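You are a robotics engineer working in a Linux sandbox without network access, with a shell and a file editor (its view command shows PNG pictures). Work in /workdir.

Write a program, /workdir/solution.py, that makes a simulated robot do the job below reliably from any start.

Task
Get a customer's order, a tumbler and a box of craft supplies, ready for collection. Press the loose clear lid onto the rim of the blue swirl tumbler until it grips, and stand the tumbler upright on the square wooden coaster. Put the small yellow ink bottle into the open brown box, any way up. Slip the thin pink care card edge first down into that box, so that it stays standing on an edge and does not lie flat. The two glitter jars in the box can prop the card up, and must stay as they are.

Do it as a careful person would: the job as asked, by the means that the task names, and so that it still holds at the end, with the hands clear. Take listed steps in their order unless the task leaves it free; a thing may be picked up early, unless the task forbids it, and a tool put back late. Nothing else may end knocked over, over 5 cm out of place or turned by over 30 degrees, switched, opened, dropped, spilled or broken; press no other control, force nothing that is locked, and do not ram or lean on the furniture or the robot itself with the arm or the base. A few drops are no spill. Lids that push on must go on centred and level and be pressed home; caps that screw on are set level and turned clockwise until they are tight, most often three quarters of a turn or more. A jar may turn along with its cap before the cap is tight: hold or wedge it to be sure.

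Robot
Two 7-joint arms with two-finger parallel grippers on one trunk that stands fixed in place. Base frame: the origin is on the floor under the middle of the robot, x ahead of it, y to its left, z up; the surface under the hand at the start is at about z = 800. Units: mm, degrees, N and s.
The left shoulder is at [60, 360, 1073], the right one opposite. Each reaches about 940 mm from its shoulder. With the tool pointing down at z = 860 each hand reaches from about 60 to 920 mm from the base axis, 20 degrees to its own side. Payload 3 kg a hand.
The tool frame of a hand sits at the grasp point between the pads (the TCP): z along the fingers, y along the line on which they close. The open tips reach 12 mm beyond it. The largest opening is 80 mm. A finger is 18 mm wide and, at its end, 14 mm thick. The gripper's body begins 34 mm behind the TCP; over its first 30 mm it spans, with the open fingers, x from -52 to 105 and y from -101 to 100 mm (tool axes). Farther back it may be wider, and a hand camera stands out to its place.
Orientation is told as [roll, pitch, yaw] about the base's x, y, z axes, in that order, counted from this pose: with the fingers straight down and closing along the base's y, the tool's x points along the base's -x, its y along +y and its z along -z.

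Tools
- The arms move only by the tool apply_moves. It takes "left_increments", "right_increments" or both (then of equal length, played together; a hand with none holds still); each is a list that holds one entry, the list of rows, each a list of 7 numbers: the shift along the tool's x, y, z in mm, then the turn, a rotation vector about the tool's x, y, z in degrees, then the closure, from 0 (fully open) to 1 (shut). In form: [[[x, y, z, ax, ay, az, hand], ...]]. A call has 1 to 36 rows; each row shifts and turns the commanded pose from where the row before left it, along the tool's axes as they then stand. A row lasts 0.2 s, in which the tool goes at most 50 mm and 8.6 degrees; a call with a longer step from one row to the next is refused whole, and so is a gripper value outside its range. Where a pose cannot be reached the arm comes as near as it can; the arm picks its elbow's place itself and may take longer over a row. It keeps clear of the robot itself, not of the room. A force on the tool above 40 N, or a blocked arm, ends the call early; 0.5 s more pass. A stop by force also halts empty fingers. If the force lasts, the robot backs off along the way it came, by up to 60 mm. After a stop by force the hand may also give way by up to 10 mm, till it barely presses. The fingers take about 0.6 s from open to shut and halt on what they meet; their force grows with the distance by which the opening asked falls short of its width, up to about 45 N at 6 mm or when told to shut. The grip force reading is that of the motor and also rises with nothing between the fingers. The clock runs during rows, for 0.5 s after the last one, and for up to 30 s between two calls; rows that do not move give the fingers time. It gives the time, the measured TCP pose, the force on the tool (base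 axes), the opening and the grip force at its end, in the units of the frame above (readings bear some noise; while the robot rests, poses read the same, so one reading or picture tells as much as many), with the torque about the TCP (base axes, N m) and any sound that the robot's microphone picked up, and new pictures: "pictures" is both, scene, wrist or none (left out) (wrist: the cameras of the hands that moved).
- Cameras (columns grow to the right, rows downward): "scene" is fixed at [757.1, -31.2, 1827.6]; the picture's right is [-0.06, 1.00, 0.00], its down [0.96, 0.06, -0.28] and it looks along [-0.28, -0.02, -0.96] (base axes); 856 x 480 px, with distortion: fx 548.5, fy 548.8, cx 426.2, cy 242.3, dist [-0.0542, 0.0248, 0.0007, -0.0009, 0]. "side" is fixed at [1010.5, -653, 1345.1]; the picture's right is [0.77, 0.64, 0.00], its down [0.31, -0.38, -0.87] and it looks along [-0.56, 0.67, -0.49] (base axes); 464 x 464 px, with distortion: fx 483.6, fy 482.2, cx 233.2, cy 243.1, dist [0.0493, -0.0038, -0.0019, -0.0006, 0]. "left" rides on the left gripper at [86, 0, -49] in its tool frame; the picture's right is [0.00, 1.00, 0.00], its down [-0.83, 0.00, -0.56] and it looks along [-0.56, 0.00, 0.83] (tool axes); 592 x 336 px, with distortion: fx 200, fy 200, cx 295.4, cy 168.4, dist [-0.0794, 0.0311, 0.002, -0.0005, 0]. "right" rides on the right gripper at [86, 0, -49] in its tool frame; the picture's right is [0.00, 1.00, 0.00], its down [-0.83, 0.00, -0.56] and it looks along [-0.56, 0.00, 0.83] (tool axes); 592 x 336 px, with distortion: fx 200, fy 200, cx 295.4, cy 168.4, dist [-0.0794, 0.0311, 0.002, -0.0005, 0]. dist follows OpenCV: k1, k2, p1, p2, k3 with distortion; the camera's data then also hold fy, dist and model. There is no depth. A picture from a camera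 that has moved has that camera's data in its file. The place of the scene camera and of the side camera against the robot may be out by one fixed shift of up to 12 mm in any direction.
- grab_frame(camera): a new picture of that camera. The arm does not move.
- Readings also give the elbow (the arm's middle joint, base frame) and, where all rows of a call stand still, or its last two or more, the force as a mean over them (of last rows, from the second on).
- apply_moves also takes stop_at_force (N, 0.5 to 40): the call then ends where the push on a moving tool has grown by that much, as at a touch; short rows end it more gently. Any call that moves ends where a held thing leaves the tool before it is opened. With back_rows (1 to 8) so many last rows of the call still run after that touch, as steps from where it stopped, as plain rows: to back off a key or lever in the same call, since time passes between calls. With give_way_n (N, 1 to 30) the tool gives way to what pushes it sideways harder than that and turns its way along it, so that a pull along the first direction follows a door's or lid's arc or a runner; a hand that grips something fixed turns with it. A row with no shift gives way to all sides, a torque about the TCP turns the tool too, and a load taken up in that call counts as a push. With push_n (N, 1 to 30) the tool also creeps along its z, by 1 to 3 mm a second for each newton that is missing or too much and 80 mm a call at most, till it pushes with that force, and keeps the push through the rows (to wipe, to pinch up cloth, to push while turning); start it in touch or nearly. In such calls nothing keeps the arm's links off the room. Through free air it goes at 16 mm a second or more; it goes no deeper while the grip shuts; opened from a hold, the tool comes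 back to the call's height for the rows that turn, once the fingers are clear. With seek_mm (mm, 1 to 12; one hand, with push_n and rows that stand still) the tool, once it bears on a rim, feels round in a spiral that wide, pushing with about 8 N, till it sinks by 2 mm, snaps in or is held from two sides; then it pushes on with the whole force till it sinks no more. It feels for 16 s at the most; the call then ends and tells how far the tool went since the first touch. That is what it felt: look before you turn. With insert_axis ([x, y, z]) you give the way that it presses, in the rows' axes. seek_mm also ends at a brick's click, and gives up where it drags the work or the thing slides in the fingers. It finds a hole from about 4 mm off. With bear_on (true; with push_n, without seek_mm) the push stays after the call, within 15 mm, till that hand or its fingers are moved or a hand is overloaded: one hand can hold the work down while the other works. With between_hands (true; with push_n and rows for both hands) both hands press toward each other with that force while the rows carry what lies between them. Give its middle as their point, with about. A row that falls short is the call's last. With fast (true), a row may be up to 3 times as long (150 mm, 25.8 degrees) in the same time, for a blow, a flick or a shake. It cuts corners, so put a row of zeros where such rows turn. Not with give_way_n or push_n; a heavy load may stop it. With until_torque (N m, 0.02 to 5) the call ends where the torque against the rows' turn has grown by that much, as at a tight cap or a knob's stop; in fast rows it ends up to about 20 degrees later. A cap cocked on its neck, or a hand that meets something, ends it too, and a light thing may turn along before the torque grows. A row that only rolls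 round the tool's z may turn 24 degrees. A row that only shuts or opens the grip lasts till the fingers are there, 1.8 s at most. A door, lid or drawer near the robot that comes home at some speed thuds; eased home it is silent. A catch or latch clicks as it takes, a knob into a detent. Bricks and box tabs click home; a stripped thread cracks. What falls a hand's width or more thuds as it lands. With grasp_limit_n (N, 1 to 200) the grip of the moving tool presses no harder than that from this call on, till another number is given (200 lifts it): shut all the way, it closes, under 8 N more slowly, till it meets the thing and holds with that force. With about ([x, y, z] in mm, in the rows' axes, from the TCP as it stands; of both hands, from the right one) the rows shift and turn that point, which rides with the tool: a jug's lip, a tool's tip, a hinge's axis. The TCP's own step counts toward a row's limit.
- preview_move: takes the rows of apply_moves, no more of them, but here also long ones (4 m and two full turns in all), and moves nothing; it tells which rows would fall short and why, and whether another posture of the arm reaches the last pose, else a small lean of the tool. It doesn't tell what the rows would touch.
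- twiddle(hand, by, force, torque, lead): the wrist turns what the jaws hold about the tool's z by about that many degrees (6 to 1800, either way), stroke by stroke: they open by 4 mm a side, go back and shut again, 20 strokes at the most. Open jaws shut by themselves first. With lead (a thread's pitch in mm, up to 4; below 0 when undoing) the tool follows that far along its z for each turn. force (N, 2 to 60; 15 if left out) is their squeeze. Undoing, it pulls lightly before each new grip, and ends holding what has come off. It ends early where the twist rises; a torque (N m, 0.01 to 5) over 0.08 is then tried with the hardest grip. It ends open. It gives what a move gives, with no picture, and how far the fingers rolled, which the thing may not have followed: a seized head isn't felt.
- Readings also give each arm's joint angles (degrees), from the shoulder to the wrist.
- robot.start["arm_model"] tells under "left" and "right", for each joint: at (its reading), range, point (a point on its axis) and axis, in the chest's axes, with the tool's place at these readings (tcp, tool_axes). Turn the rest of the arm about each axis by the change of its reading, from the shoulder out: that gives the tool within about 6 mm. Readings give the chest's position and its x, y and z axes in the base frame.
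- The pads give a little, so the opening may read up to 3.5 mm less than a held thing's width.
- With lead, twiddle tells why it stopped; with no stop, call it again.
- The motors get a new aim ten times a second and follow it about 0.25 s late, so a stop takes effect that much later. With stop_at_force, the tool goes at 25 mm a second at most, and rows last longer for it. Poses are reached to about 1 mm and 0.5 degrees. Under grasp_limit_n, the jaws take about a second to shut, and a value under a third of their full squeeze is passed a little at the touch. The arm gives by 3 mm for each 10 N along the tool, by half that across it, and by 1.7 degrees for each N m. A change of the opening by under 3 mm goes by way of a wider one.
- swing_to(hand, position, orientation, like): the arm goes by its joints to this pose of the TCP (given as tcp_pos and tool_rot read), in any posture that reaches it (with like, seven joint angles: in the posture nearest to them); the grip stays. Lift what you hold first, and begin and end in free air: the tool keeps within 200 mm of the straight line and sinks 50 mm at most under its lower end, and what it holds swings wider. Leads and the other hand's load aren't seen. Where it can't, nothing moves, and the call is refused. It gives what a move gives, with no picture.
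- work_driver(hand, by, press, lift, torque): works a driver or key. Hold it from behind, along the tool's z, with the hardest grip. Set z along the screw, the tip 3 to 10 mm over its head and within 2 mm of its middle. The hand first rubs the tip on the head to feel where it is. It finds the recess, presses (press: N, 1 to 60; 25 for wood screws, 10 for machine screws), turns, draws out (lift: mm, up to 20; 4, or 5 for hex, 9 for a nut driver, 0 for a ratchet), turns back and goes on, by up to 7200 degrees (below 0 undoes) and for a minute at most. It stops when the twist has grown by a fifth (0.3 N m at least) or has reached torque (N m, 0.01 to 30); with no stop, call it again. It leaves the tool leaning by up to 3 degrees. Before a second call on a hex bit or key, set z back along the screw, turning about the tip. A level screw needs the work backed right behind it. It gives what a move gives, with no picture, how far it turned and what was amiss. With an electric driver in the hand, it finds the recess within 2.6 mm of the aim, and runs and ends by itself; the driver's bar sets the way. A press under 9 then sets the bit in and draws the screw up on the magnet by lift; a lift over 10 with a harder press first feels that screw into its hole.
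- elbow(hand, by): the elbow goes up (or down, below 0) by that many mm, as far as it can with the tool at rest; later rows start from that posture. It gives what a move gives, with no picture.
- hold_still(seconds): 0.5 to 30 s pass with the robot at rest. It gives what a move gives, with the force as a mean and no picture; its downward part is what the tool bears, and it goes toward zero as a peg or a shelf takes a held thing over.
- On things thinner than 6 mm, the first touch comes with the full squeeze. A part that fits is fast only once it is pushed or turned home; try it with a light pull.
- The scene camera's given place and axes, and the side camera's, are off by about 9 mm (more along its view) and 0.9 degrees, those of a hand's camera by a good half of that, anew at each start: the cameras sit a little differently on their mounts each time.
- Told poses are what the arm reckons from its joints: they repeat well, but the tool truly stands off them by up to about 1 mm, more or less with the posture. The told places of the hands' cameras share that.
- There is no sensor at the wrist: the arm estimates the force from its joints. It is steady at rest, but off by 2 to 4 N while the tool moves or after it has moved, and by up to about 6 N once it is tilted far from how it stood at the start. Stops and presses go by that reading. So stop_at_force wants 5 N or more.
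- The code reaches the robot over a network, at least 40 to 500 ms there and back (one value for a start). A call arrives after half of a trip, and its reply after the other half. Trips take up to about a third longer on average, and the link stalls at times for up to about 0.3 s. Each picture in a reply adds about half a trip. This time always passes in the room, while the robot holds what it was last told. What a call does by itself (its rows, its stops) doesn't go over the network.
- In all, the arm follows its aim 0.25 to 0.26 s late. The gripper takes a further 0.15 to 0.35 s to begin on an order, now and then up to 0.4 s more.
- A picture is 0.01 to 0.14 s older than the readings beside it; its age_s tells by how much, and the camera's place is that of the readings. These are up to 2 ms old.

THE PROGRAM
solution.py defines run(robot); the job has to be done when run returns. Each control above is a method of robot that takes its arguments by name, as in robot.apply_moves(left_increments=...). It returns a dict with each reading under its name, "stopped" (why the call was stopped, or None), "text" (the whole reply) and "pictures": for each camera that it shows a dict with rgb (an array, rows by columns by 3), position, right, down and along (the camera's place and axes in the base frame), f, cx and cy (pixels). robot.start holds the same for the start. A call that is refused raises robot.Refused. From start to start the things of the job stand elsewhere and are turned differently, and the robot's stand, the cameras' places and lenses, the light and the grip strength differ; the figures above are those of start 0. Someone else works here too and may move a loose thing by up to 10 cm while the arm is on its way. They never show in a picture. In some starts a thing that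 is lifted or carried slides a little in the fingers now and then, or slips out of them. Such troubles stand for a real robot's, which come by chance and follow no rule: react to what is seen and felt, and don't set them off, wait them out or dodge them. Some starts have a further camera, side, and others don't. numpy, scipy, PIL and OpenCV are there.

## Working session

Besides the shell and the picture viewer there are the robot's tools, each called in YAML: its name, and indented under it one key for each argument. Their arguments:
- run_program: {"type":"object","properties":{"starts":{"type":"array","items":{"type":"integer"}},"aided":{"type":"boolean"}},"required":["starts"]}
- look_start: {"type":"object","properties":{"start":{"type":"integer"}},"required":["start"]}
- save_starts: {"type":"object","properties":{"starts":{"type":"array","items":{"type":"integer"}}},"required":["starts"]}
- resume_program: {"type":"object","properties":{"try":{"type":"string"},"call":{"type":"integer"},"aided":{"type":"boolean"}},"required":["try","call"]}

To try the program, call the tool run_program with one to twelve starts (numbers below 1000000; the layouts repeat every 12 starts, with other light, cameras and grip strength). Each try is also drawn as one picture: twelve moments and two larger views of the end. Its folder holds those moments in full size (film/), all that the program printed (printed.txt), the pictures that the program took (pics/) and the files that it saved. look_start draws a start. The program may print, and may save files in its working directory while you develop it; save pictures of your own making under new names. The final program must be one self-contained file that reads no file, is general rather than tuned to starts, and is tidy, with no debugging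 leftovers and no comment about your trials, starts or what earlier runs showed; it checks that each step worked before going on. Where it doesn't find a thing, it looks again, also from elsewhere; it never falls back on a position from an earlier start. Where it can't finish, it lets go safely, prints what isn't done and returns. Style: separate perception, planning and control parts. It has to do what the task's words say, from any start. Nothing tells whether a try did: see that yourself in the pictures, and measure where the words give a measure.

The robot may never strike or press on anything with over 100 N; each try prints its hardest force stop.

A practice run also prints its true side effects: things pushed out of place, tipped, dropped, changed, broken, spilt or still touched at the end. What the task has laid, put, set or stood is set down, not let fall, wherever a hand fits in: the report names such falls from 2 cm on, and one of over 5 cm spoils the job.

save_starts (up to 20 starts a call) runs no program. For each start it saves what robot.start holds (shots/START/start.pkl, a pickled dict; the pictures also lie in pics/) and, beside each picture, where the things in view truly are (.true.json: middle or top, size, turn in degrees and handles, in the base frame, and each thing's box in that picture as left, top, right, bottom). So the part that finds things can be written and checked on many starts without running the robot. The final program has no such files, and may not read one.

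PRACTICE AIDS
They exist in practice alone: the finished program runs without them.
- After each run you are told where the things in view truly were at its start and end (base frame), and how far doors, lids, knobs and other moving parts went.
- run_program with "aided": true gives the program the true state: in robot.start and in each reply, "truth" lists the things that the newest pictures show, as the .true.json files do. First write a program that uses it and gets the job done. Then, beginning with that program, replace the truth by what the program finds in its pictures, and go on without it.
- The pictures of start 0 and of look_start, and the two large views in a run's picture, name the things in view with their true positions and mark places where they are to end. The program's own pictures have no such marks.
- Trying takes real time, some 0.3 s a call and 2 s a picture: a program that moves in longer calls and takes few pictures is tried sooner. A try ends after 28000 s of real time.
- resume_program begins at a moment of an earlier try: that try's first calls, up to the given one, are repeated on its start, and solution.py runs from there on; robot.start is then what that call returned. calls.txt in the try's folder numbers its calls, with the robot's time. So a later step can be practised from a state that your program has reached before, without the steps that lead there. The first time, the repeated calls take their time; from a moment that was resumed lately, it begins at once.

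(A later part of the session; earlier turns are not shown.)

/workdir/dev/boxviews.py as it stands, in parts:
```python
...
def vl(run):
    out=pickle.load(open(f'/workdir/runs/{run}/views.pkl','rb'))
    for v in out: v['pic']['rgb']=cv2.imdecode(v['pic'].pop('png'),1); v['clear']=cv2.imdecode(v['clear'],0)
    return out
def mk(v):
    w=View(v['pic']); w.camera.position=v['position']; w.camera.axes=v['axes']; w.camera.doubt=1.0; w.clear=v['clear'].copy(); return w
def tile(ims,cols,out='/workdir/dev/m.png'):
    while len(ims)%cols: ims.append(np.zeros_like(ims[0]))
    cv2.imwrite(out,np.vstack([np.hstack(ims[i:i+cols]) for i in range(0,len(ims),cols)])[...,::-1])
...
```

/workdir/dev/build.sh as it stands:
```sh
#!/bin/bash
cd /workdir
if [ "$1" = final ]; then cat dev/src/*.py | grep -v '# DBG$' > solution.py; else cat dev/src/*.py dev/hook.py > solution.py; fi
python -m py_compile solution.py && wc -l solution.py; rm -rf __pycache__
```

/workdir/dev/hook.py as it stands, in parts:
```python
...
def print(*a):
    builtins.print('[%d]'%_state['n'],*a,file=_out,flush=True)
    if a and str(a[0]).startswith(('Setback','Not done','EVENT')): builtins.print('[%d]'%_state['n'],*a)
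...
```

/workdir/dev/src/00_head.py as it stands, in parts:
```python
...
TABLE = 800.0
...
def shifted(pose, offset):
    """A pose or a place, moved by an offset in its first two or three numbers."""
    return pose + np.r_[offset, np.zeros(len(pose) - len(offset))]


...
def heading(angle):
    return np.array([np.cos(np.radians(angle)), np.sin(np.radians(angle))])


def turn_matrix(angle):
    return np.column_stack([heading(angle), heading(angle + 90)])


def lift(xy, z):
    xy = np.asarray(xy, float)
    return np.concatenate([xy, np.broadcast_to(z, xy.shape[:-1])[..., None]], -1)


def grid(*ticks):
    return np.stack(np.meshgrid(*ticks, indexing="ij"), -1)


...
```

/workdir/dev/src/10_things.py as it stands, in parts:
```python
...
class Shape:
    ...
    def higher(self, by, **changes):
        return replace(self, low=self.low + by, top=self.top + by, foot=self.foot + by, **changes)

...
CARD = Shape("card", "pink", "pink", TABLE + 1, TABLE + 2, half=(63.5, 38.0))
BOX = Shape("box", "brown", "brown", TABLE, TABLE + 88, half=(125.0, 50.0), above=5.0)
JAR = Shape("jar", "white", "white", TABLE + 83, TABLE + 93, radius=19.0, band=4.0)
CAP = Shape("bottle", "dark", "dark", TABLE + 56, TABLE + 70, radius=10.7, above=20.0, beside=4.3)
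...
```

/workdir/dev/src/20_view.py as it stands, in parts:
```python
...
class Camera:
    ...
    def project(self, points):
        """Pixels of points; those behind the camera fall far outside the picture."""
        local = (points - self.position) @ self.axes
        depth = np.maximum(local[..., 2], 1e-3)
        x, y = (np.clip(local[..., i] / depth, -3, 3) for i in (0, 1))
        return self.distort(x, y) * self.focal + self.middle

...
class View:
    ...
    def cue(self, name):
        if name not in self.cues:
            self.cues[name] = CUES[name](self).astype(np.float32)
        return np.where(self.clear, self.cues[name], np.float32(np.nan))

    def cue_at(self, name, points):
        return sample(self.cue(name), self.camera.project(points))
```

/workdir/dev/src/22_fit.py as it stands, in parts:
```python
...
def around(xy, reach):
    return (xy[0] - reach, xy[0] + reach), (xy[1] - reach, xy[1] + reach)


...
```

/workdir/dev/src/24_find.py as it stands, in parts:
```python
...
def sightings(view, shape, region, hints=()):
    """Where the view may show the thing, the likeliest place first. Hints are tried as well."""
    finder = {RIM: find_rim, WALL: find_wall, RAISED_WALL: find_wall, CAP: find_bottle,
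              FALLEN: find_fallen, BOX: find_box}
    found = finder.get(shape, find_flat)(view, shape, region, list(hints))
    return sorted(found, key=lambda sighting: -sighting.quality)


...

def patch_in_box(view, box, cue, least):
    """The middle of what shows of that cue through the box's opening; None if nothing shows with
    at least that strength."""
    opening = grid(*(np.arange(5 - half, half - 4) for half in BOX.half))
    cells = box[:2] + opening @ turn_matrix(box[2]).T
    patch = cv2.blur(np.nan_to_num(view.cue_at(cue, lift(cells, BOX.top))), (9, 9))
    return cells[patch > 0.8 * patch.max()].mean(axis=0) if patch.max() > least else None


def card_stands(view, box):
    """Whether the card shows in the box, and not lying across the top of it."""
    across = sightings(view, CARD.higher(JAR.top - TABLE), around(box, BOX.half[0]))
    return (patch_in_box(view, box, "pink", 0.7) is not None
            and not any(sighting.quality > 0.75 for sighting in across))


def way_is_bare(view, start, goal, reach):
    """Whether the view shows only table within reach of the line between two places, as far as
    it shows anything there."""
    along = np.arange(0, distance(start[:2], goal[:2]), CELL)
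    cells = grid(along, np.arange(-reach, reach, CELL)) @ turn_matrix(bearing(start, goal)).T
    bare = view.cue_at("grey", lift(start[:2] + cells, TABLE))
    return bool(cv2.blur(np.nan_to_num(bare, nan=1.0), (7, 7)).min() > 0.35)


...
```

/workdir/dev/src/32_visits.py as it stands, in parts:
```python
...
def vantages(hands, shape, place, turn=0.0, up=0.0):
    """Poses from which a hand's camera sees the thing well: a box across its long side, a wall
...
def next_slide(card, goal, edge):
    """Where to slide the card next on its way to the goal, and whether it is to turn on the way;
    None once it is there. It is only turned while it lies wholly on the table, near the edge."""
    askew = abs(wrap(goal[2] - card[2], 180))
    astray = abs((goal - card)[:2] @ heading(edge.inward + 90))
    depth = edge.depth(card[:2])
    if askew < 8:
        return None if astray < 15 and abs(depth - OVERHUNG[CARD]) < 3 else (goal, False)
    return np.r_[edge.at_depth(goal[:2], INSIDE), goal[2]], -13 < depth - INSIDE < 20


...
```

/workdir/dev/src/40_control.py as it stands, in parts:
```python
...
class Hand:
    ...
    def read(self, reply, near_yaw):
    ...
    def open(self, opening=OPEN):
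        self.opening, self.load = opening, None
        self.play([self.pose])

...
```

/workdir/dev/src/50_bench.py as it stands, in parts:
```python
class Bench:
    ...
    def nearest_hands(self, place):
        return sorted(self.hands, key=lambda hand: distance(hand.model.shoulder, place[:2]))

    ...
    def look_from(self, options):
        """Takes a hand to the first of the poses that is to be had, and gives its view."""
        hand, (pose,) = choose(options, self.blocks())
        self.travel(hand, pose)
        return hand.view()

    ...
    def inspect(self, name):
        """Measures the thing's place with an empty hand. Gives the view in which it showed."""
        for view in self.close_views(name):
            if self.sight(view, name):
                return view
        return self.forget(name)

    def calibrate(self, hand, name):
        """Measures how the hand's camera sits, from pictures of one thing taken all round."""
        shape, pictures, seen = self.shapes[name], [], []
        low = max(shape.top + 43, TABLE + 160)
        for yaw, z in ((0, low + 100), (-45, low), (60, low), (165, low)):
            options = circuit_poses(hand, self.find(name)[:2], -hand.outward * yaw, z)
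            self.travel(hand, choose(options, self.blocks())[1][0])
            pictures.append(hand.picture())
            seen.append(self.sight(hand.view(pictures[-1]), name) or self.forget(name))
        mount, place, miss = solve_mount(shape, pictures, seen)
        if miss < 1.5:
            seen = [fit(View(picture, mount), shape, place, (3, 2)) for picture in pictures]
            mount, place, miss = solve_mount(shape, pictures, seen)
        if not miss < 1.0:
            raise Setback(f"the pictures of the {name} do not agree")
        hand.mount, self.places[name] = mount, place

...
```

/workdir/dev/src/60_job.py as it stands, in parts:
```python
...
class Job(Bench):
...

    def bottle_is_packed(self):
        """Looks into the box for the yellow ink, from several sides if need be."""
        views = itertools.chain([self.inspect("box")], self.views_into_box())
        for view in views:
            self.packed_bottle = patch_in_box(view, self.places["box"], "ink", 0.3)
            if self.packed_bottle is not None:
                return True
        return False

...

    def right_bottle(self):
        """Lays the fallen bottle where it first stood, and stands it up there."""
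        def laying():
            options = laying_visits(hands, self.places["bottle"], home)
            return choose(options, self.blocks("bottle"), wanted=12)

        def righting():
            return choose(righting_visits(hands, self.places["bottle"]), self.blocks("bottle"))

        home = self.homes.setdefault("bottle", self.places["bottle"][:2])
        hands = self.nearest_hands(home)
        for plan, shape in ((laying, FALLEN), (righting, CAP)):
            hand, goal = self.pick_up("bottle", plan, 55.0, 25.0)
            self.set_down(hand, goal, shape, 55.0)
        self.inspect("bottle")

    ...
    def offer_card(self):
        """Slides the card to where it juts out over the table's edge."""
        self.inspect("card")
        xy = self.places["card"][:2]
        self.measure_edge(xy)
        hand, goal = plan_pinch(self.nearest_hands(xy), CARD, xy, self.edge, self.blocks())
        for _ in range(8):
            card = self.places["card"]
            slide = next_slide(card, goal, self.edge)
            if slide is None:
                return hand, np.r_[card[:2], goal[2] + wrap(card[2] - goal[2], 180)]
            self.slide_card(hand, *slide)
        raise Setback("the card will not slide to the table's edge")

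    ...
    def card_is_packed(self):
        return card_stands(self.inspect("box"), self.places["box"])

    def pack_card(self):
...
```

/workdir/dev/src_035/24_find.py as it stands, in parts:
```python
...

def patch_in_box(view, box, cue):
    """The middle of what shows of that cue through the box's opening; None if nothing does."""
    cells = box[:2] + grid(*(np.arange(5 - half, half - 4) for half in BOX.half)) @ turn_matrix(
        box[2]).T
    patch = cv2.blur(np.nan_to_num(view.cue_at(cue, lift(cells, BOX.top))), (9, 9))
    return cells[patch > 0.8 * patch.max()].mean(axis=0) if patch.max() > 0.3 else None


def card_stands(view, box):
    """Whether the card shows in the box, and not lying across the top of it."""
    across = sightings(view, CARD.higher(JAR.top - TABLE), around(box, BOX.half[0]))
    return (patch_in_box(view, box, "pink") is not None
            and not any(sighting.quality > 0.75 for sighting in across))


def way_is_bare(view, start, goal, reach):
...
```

```bash
cd /workdir/dev; python - <<'E'
p='src/24_find.py'; s=open(p).read()
a=s.index("def patch_in_box"); b=s.index("def way_is_bare")
s=s[:a]+'''def patch_in_box(view, box, cue):
    """The middle of what shows of that cue through the box's opening; None if nothing does."""
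    opening = grid(*(np.arange(5 - half, half - 4) for half in BOX.half))
    cells = box[:2] + opening @ turn_matrix(box[2]).T
    patch = cv2.blur(np.nan_to_num(view.cue_at(cue, lift(cells, BOX.top))), (9, 9))
    return cells[patch > 0.8 * patch.max()].mean(axis=0) if patch.max() > 0.4 else None


def card_lies_across(view, box):
    """Whether the card lies flat on top of the box and its jars."""
    across = sightings(view, CARD.higher(JAR.top - TABLE), around(box, BOX.half[0]))
    return any(sighting.quality > 0.75 for sighting in across)


'''+s[b:]
open(p,'w').write(s)
p='src/60_job.py'; s=open(p).read()
a=s.index("    def bottle_is_packed"); b=s.index("    def right_bottle")
s=s[:a]+'''    def bottle_is_packed(self):
        _, self.packed_bottle = self.look_into_box("ink")
        return self.packed_bottle is not None

'''+s[b:]
s=s.replace('''        return card_stands(self.inspect("box"), self.places["box"])
''','''        view, _ = self.look_into_box("pink")
        return view is not None and not card_lies_across(view, self.places["box"])
''')
open(p,'w').write(s)
p='src/50_bench.py'; s=open(p).read()
s=s.replace('''    def calibrate(self''','''    def look_into_box(self, cue):
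        """Looks for that cue in the box, from several sides if need be. Gives the view in which it
        shows and the spot; two Nones if it does not."""
        view, box = self.inspect("box"), self.places["box"]
        for along in (0, 60, -60):
            if along:
                over = shifted(box, along * heading(box[2]) + [60, 0])
                view = self.look_from(vantages(self.nearest_hands(over), BOX, over))
            spot = patch_in_box(view, box, cue)
            if spot is not None:
                return view, spot
        return None, None

    def calibrate(self''')
open(p,'w').write(s)
E
cat > t_55.py <<'E'
from boxviews import *
v=[v for v in vl('026_start55') if v['n']==250][0]; w=mk(v); print(v['last'],v['true']['bottle'])
print([(s.place,s.quality) for s in sightings(w,CAP,around(v['last'],130))])
u=np.int32(w.camera.project(v['true']['bottle'][:3])); c=lambda im: cv2.resize(im[max(u[1]-50,0):u[1]+50,u[0]-50:u[0]+50],(400,400),interpolation=cv2.INTER_CUBIC)
tile([c(v['pic']['rgb'])]+[c(cv2.cvtColor(np.uint8(255*np.nan_to_num(w.cue(k))),cv2.COLOR_GRAY2RGB)) for k in ('yellow','cap')],3)
E
python t_55.py; python t_sur.py > sur.txt; python - <<'E'
import re
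rows=open('/workdir/dev/sur.txt').read().split('\n')
R={}
for r in rows:
    for n,a,b in re.findall(r'(\w+) (\d\.\d\d)/(\d\.\d\d)',r): R.setdefault(n,[]).append((float(a),float(b),r.split()[0]))
for n,l in R.items(): print(n,'lowest',sorted(l)[:4],'wrong',sorted(l,key=lambda e:e[0]-e[1])[:3])
E
```

```text
[712.27 113.83  -0.  ] [714. 102. 843.   0.   0.]
[(array([713.75, 102.84,  -0.  ]), np.float64(0.5260542536158095))]
tumb lowest [(0.63, 0.0, '1078'), (0.65, 0.0, '1000'), (0.65, 0.0, '1022'), (0.65, 0.0, '1041')] wrong [(0.63, 0.0, '1078'), (0.65, 0.0, '1000'), (0.65, 0.0, '1022')]
lid lowest [(0.5, 0.33, '1035'), (0.62, 0.0, '13'), (0.72, 0.0, '1016'), (0.94, 0.21, '1018')] wrong [(0.5, 0.33, '1035'), (1.16, 0.62, '1076'), (0.62, 0.0, '13')]
coas lowest [(0.68, 0.29, '1056'), (0.98, 0.32, '1041'), (1.23, 0.24, '1008'), (1.23, 0.28, '1020')] wrong [(0.68, 0.29, '1056'), (1.23, 0.6, '1069'), (0.98, 0.32, '1041')]
card lowest [(0.65, 0.0, '1041'), (1.03, 0.23, '1052'), (1.14, 1.14, '1002'), (1.3, 0.0, '1022')] wrong [(1.14, 1.14, '1002'), (1.3, 1.3, '1046'), (1.93, 1.93, '1062')]
box lowest [(1.07, 0.0, '1038'), (1.44, 0.0, '1024'), (1.46, 0.0, '1021'), (1.46, 0.17, '1077')] wrong [(1.07, 0.0, '1038'), (1.46, 0.17, '1077'), (1.44, 0.0, '1024')]
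bott lowest [(0.3, 0.0, '1053'), (0.47, 0.0, '1009'), (0.51, 0.0, '1'), (0.65, 0.0, '11')] wrong [(0.3, 0.0, '1053'), (0.47, 0.0, '1009'), (0.51, 0.0, '1')]
```

View /workdir/dev/m.png

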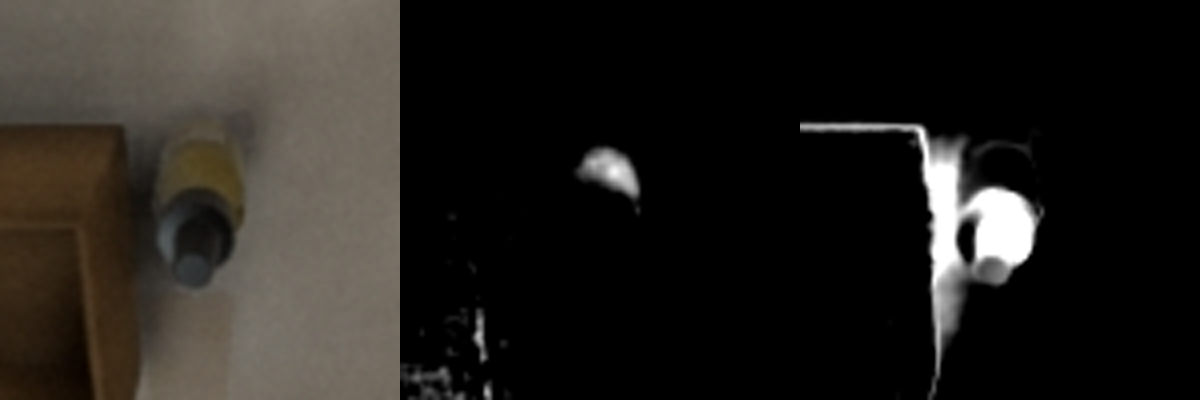

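```bash
cd /workdir/dev; ./build.sh; rm -rf src_037; cp -r src src_037; awk 'length>100' src/*.py
```

```text
2047 solution.py
```

run_program:
  starts: [66,71,72,74,76]
  aided: true

```text
start 66: the program ran to its end; ended at 382 s after 273 calls; force stops 0; side effects: none; picture: runs/041_start66/film.png
truly, at the start (base frame, mm): blue swirl tumbler middle [499.0, -282.0, 908.0], turned -44.0 degrees; wooden coaster middle [650.0, -321.0, 806.0], turned -19.0 degrees; yellow ink bottle middle [620.0, 240.0, 843.0], turned 0.0 degrees; packing box middle [700.0, 0.0, 844.0], turned -90.0 degrees; care card middle [508.0, 241.0, 801.0], turned 143.0 degrees; gift carton top [700.0, 0.0, 804.0], turned -90.0 degrees; ink bottle cap middle [765.0, -296.0, 873.0], turned -86.0 degrees; ink bottle cap middle [761.0, -351.0, 873.0], turned -71.0 degrees; ink bottle cap middle [760.0, -408.0, 873.0], turned -70.0 degrees; ink bottle cap middle [620.0, 240.0, 873.0], turned 0.0 degrees; lid middle [700.0, 45.0, 887.0], turned -90.0 degrees; white ink bottle middle [765.0, -296.0, 843.0], turned -86.0 degrees; teal ink bottle middle [761.0, -351.0, 843.0], turned -71.0 degrees; ink bottle cap middle [763.0, -469.0, 873.0], turned -90.0 degrees; lid middle [700.0, -45.0, 887.0], turned -90.0 degrees; ink bottle cap middle [847.0, -323.0, 873.0], turned -89.0 degrees
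truly, at the end (base frame, mm): blue swirl tumbler middle [649.0, -321.0, 920.0], turned -45.0 degrees; wooden coaster middle [650.0, -321.0, 806.0], turned -19.0 degrees; yellow ink bottle middle [699.0, 95.0, 847.0], turned 0.0 degrees; packing box middle [700.0, 0.0, 844.0], turned -90.0 degrees; care card middle [676.0, 1.0, 867.0], turned 1.0 degrees; tumbler lid middle [649.0, -321.0, 1030.0], turned -90.0 degrees
truly, parts that move: turner switch turns from -12 (shut) to 12 (open) degrees: -12 at the start, -12 to -12 on the way, -12 at the end; drive socket turns from 0 (shut) to 360 (open) degrees: 0 at the start, 0 to 0 on the way, 0 at the end

start 71: the program ran to its end; ended at 460 s after 340 calls; force stops 0; side effects: none; picture: runs/041_start71/film.png
truly, at the start (base frame, mm): blue swirl tumbler middle [679.0, -314.0, 908.0], turned 75.0 degrees; wooden coaster middle [602.0, -178.0, 806.0], turned -155.0 degrees; yellow ink bottle middle [620.0, 290.0, 843.0], turned 0.0 degrees; packing box middle [700.0, 50.0, 844.0], turned -90.0 degrees; care card middle [570.0, 119.0, 801.0], turned 107.0 degrees; gift carton top [700.0, 50.0, 804.0], turned -90.0 degrees; ink bottle cap middle [620.0, 290.0, 873.0], turned 0.0 degrees; ink bottle cap middle [761.0, -358.0, 873.0], turned -70.0 degrees; ink bottle cap middle [761.0, -301.0, 873.0], turned -71.0 degrees; lid middle [700.0, 95.0, 887.0], turned -90.0 degrees; ink bottle cap middle [763.0, -419.0, 873.0], turned -89.0 degrees; ink bottle cap middle [765.0, -246.0, 873.0], turned -86.0 degrees; ink bottle cap middle [762.0, -476.0, 873.0], turned -106.0 degrees; blue ink bottle middle [761.0, -358.0, 843.0], turned -70.0 degrees; teal ink bottle middle [761.0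, -301.0, 843.0], turned -71.0 degrees; lid middle [700.0, 5.0, 887.0], turned -90.0 degrees
truly, at the end (base frame, mm): blue swirl tumbler middle [601.0, -179.0, 920.0], turned 77.0 degrees; wooden coaster middle [602.0, -178.0, 806.0], turned -155.0 degrees; yellow ink bottle middle [699.0, 144.0, 847.0], turned 0.0 degrees; packing box middle [700.0, 50.0, 844.0], turned -90.0 degrees; care card middle [675.0, 50.0, 866.0], turned 180.0 degrees; gift carton top [700.0, 50.0, 804.0], turned -90.0 degrees; tumbler lid middle [600.0, -179.0, 1030.0], turned -89.0 degrees
truly, parts that move: turner switch turns from -12 (shut) to 12 (open) degrees: -12 at the start, -12 to -12 on the way, -12 at the end; drive socket turns from 0 (shut) to 360 (open) degrees: 0 at the start, 0 to 0 on the way, 0 at the end
[305] Setback: the card will not slide to the table's edge.

start 72: the program ran to its end; ended at 366 s after 267 calls; force stops 0; side effects: none; picture: runs/041_start72/film.png
truly, at the start (base frame, mm): blue swirl tumbler middle [591.0, -220.0, 908.0], turned 148.0 degrees; wooden coaster middle [719.0, -238.0, 806.0], turned -3.0 degrees; yellow ink bottle middle [670.0, 240.0, 843.0], turned 0.0 degrees; packing box middle [750.0, 0.0, 844.0], turned -90.0 degrees; care card middle [620.0, -3.0, 801.0], turned -179.0 degrees; gift carton top [750.0, 0.0, 804.0], turned -90.0 degrees; ink bottle cap middle [670.0, 240.0, 873.0], turned 0.0 degrees; lid middle [750.0, 45.0, 887.0], turned -90.0 degrees; ink bottle cap middle [811.0, -351.0, 873.0], turned -71.0 degrees; ink bottle cap middle [815.0, -296.0, 873.0], turned -86.0 degrees; ink bottle cap middle [811.0, -408.0, 873.0], turned -70.0 degrees; glitter jar middle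 [750.0, 45.0, 847.0], turned -90.0 degrees; turner switch middle [950.0, 304.0, 941.0], turned to -12.0 degrees (shut -12.0, open 12.0); tumbler lid middle [590.0, -100.0, 807.0], turned -90.0 degrees; ink bottle cap middle [813.0, -469.0, 873.0], turned -89.0 degrees; lid middle [750.0, -45.0, 887.0], turned -90.0 degrees
truly, at the end (base frame, mm): blue swirl tumbler middle [717.0, -238.0, 920.0], turned 148.0 degrees; wooden coaster middle [719.0, -238.0, 806.0], turned -3.0 degrees; yellow ink bottle middle [751.0, 93.0, 847.0], turned 180.0 degrees; packing box middle [750.0, 0.0, 844.0], turned -90.0 degrees; care card middle [710.0, 2.0, 866.0], turned 180.0 degrees; gift carton top [750.0, 0.0, 804.0], turned -90.0 degrees; tumbler lid middle [717.0, -238.0, 1030.0], turned -90.0 degrees
truly, parts that move: turner switch turns from -12 (shut) to 12 (open) degrees: -12 at the start, -12 to -12 on the way, -12 at the end; drive socket turns from 0 (shut) to 360 (open) degrees: 0 at the start, 0 to 0 on the way, 0 at the end

start 74: the program ran to its end; ended at 377 s after 283 calls; force stops 0; side effects: none; picture: runs/041_start74/film.png
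truly, at the start (base frame, mm): blue swirl tumbler middle [493.0, -403.0, 908.0], turned 43.0 degrees; wooden coaster middle [544.0, -240.0, 806.0], turned -9.0 degrees; yellow ink bottle middle [620.0, 240.0, 843.0], turned 0.0 degrees; packing box middle [700.0, 0.0, 844.0], turned -90.0 degrees; care card middle [490.0, 187.0, 801.0], turned -97.0 degrees; gift carton top [700.0, 0.0, 804.0], turned -90.0 degrees; ink bottle cap middle [620.0, 240.0, 873.0], turned 0.0 degrees; lid middle [700.0, 45.0, 887.0], turned -90.0 degrees; ink bottle cap middle [761.0, -351.0, 873.0], turned -71.0 degrees; ink bottle cap middle [765.0, -296.0, 873.0], turned -86.0 degrees; ink bottle cap middle [761.0, -408.0, 873.0], turned -70.0 degrees; glitter jar middle [700.0, 45.0, 847.0], turned -90.0 degrees; lid middle [700.0, -45.0, 887.0], turned -90.0 degrees; ink bottle cap middle [763.0, -469.0, 873.0], turned -89.0 degrees; teal ink bottle middle [761.0, -351.0, 843.0], turned -71.0 degrees; tumbler lid middle [540.0, -100.0, 807.0], turned -90.0 degrees
truly, at the end (base frame, mm): blue swirl tumbler middle [542.0, -239.0, 920.0], turned 43.0 degrees; wooden coaster middle [544.0, -240.0, 806.0], turned -9.0 degrees; yellow ink bottle middle [700.0, 95.0, 847.0], turned 0.0 degrees; packing box middle [700.0, 0.0, 844.0], turned -90.0 degrees; care card middle [674.0, 20.0, 866.0], turned 2.0 degrees; gift carton top [700.0, 0.0, 804.0], turned -90.0 degrees; tumbler lid middle [542.0, -238.0, 1030.0], turned -89.0 degrees
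truly, parts that move: turner switch turns from -12 (shut) to 12 (open) degrees: -12 at the start, -12 to -12 on the way, -12 at the end; drive socket turns from 0 (shut) to 360 (open) degrees: 0 at the start, 0 to 0 on the way, 0 at the end

start 76: the program ran to its end; ended at 418 s after 280 calls; force stops 0; side effects: none; picture: runs/041_start76/film.png
truly, at the start (base frame, mm): blue swirl tumbler middle [539.0, -324.0, 908.0], turned -177.0 degrees; wooden coaster middle [654.0, -236.0, 806.0], turned -85.0 degrees; yellow ink bottle middle [620.0, 290.0, 843.0], turned 0.0 degrees; packing box middle [700.0, 50.0, 844.0], turned -90.0 degrees; care card middle [560.0, 140.0, 801.0], turned -66.0 degrees; gift carton top [700.0, 50.0, 804.0], turned -90.0 degrees; ink bottle cap middle [620.0, 290.0, 873.0], turned 0.0 degrees; lid middle [700.0, 95.0, 887.0], turned -90.0 degrees; ink bottle cap middle [761.0, -301.0, 873.0], turned -71.0 degrees; ink bottle cap middle [765.0, -246.0, 873.0], turned -86.0 degrees; ink bottle cap middle [760.0, -358.0, 873.0], turned -70.0 degrees; ink bottle cap middle [763.0, -419.0, 873.0], turned -90.0 degrees
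truly, at the end (base frame, mm): blue swirl tumbler middle [653.0, -237.0, 920.0], turned -177.0 degrees; wooden coaster middle [654.0, -236.0, 806.0], turned -85.0 degrees; yellow ink bottle middle [700.0, 146.0, 847.0], turned 0.0 degrees; packing box middle [700.0, 50.0, 844.0], turned -90.0 degrees; care card middle [676.0, 51.0, 866.0], turned -179.0 degrees; gift carton top [700.0, 50.0, 804.0], turned -90.0 degrees; tumbler lid middle [653.0, -238.0, 1030.0], turned -90.0 degrees
truly, parts that move: drive socket turns from 0 (shut) to 360 (open) degrees: 0 at the start, 0 to 0 on the way, 0 at the end; turner switch turns from -12 (shut) to 12 (open) degrees: -12 at the start, -12 to -12 on the way, -12 at the end
```

```bash
cd /workdir; grep -n 'card at\|edge\|true card\|Setback' runs/041_start71/trace.txt | cut -c1-200; grep -c 'card at' runs/036_start*/trace.txt runs/041*/trace.txt
```

```text
97:[191] edge Edge(point=array([450.8, 119.1]), inward=np.float64(0.0))
102:[201]       true card [537. 118. 801. 106.   0.]  in left [-8.7 -1.2 13.7] w 29.8
104:[205] card at [535.5 118.5 105.5] goal [525.8 119.1  20. ] False
109:[215]       true card [528. 118. 801.  41.   0.]  in left [-1.4  1.8 13.6] w 80.0
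111:[219] card at [527.1 118.5  41.4] goal [525.8 119.1  20. ] True
116:[230]       true card [526. 120. 801.  28.   0.]  in left [ 1.2  0.4 13.5] w 80.0
118:[234] card at [526.  119.8  27.7] goal [525.8 119.1  20. ] True
123:[244]       true card [486. 118. 801.  28.   0.]  in left [18.7 -5.3 13.6] w 29.8
125:[248] card at [484.7 118.1  28.6] goal [475.8 119.1  20. ] False
130:[258]       true card [517. 118. 801.  28.   0.]  in left [32.3  3.7 13.5] w 30.4
132:[262] card at [517.1 118.8  28.4] goal [525.8 119.1  20. ] False
137:[272]       true card [525. 119. 801.  21.   0.]  in left [ 0.5 -1.  13.6] w 79.8
139:[276] card at [525.1 119.3  21.1] goal [525.8 119.1  20. ] True
144:[286]       true card [486. 118. 801.  22.   0.]  in left [17.2 -4.1 13.4] w 30.9
146:[290] card at [484.3 117.5  21.8] goal [475.8 119.1  20. ] False
151:[301]       true card [479. 118. 801.  22.   0.]  in left [23.2 -2.  13.6] w 29.4
153:[305] card at [478.  118.4  21.9] goal [475.8 119.1  20. ] False
154:[305] Setback: the card will not slide to the table's edge.
160:[316] edge Edge(point=array([450.7, 118.5]), inward=np.float64(0.0))
162:[324]       true card [479. 119. 842.  22.   1.]  in left [ 0.1  1.1 50.4] w 1.9
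163:[325]       true card [ 544.  144. 1002.   22.    1.]  in left [-0.3  0.3 50.3] w 1.9
164:[326]       true card [525. 137. 990.   7.  89.]  in left [ 0.1  0.4 50.4] w 1.9
165:[327]       true card [678.  51. 982. 177.  95.]  in left [ 0.1  0.2 49.9] w 1.9
169:[332]       true card [678.  50. 984. 177.  95.]  in left [ 0.1  0.3 49.9] w 1.9
170:[333]       true card [ 668.   50.  878. -177.   95.]  in left [ 0.4  0.9 50.4] w 1.9
171:[334]       true card [675.  50. 866. 180. 102.]  in left [ 0.3  9.  62.5] w 39.9
runs/036_start65/trace.txt:5
runs/036_start66/trace.txt:1
runs/036_start67/trace.txt:5
runs/036_start68/trace.txt:4
runs/036_start69/trace.txt:4
runs/036_start70/trace.txt:6
runs/036_start71/trace.txt:0
runs/036_start72/trace.txt:0
runs/036_start73/trace.txt:4
runs/036_start74/trace.txt:0
runs/036_start75/trace.txt:2
runs/036_start76/trace.txt:0
runs/041_start66/trace.txt:6
runs/041_start71/trace.txt:8
runs/041_start72/trace.txt:5
runs/041_start74/trace.txt:5
runs/041_start76/trace.txt:6
```

```bash
cd /workdir/dev; python - <<'E'
p='src/32_visits.py'; s=open(p).read()
s=s.replace("    if askew < 8:\n","    if askew < (5 if depth > 50 else 8):\n")
open(p,'w').write(s)
p='src/60_job.py'; s=open(p).read()
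s=s.replace("        for _ in range(8):\n            card =","        for _ in range(12):\n            card =")
open(p,'w').write(s)
E
./build.sh
```

```text
2047 solution.py
```

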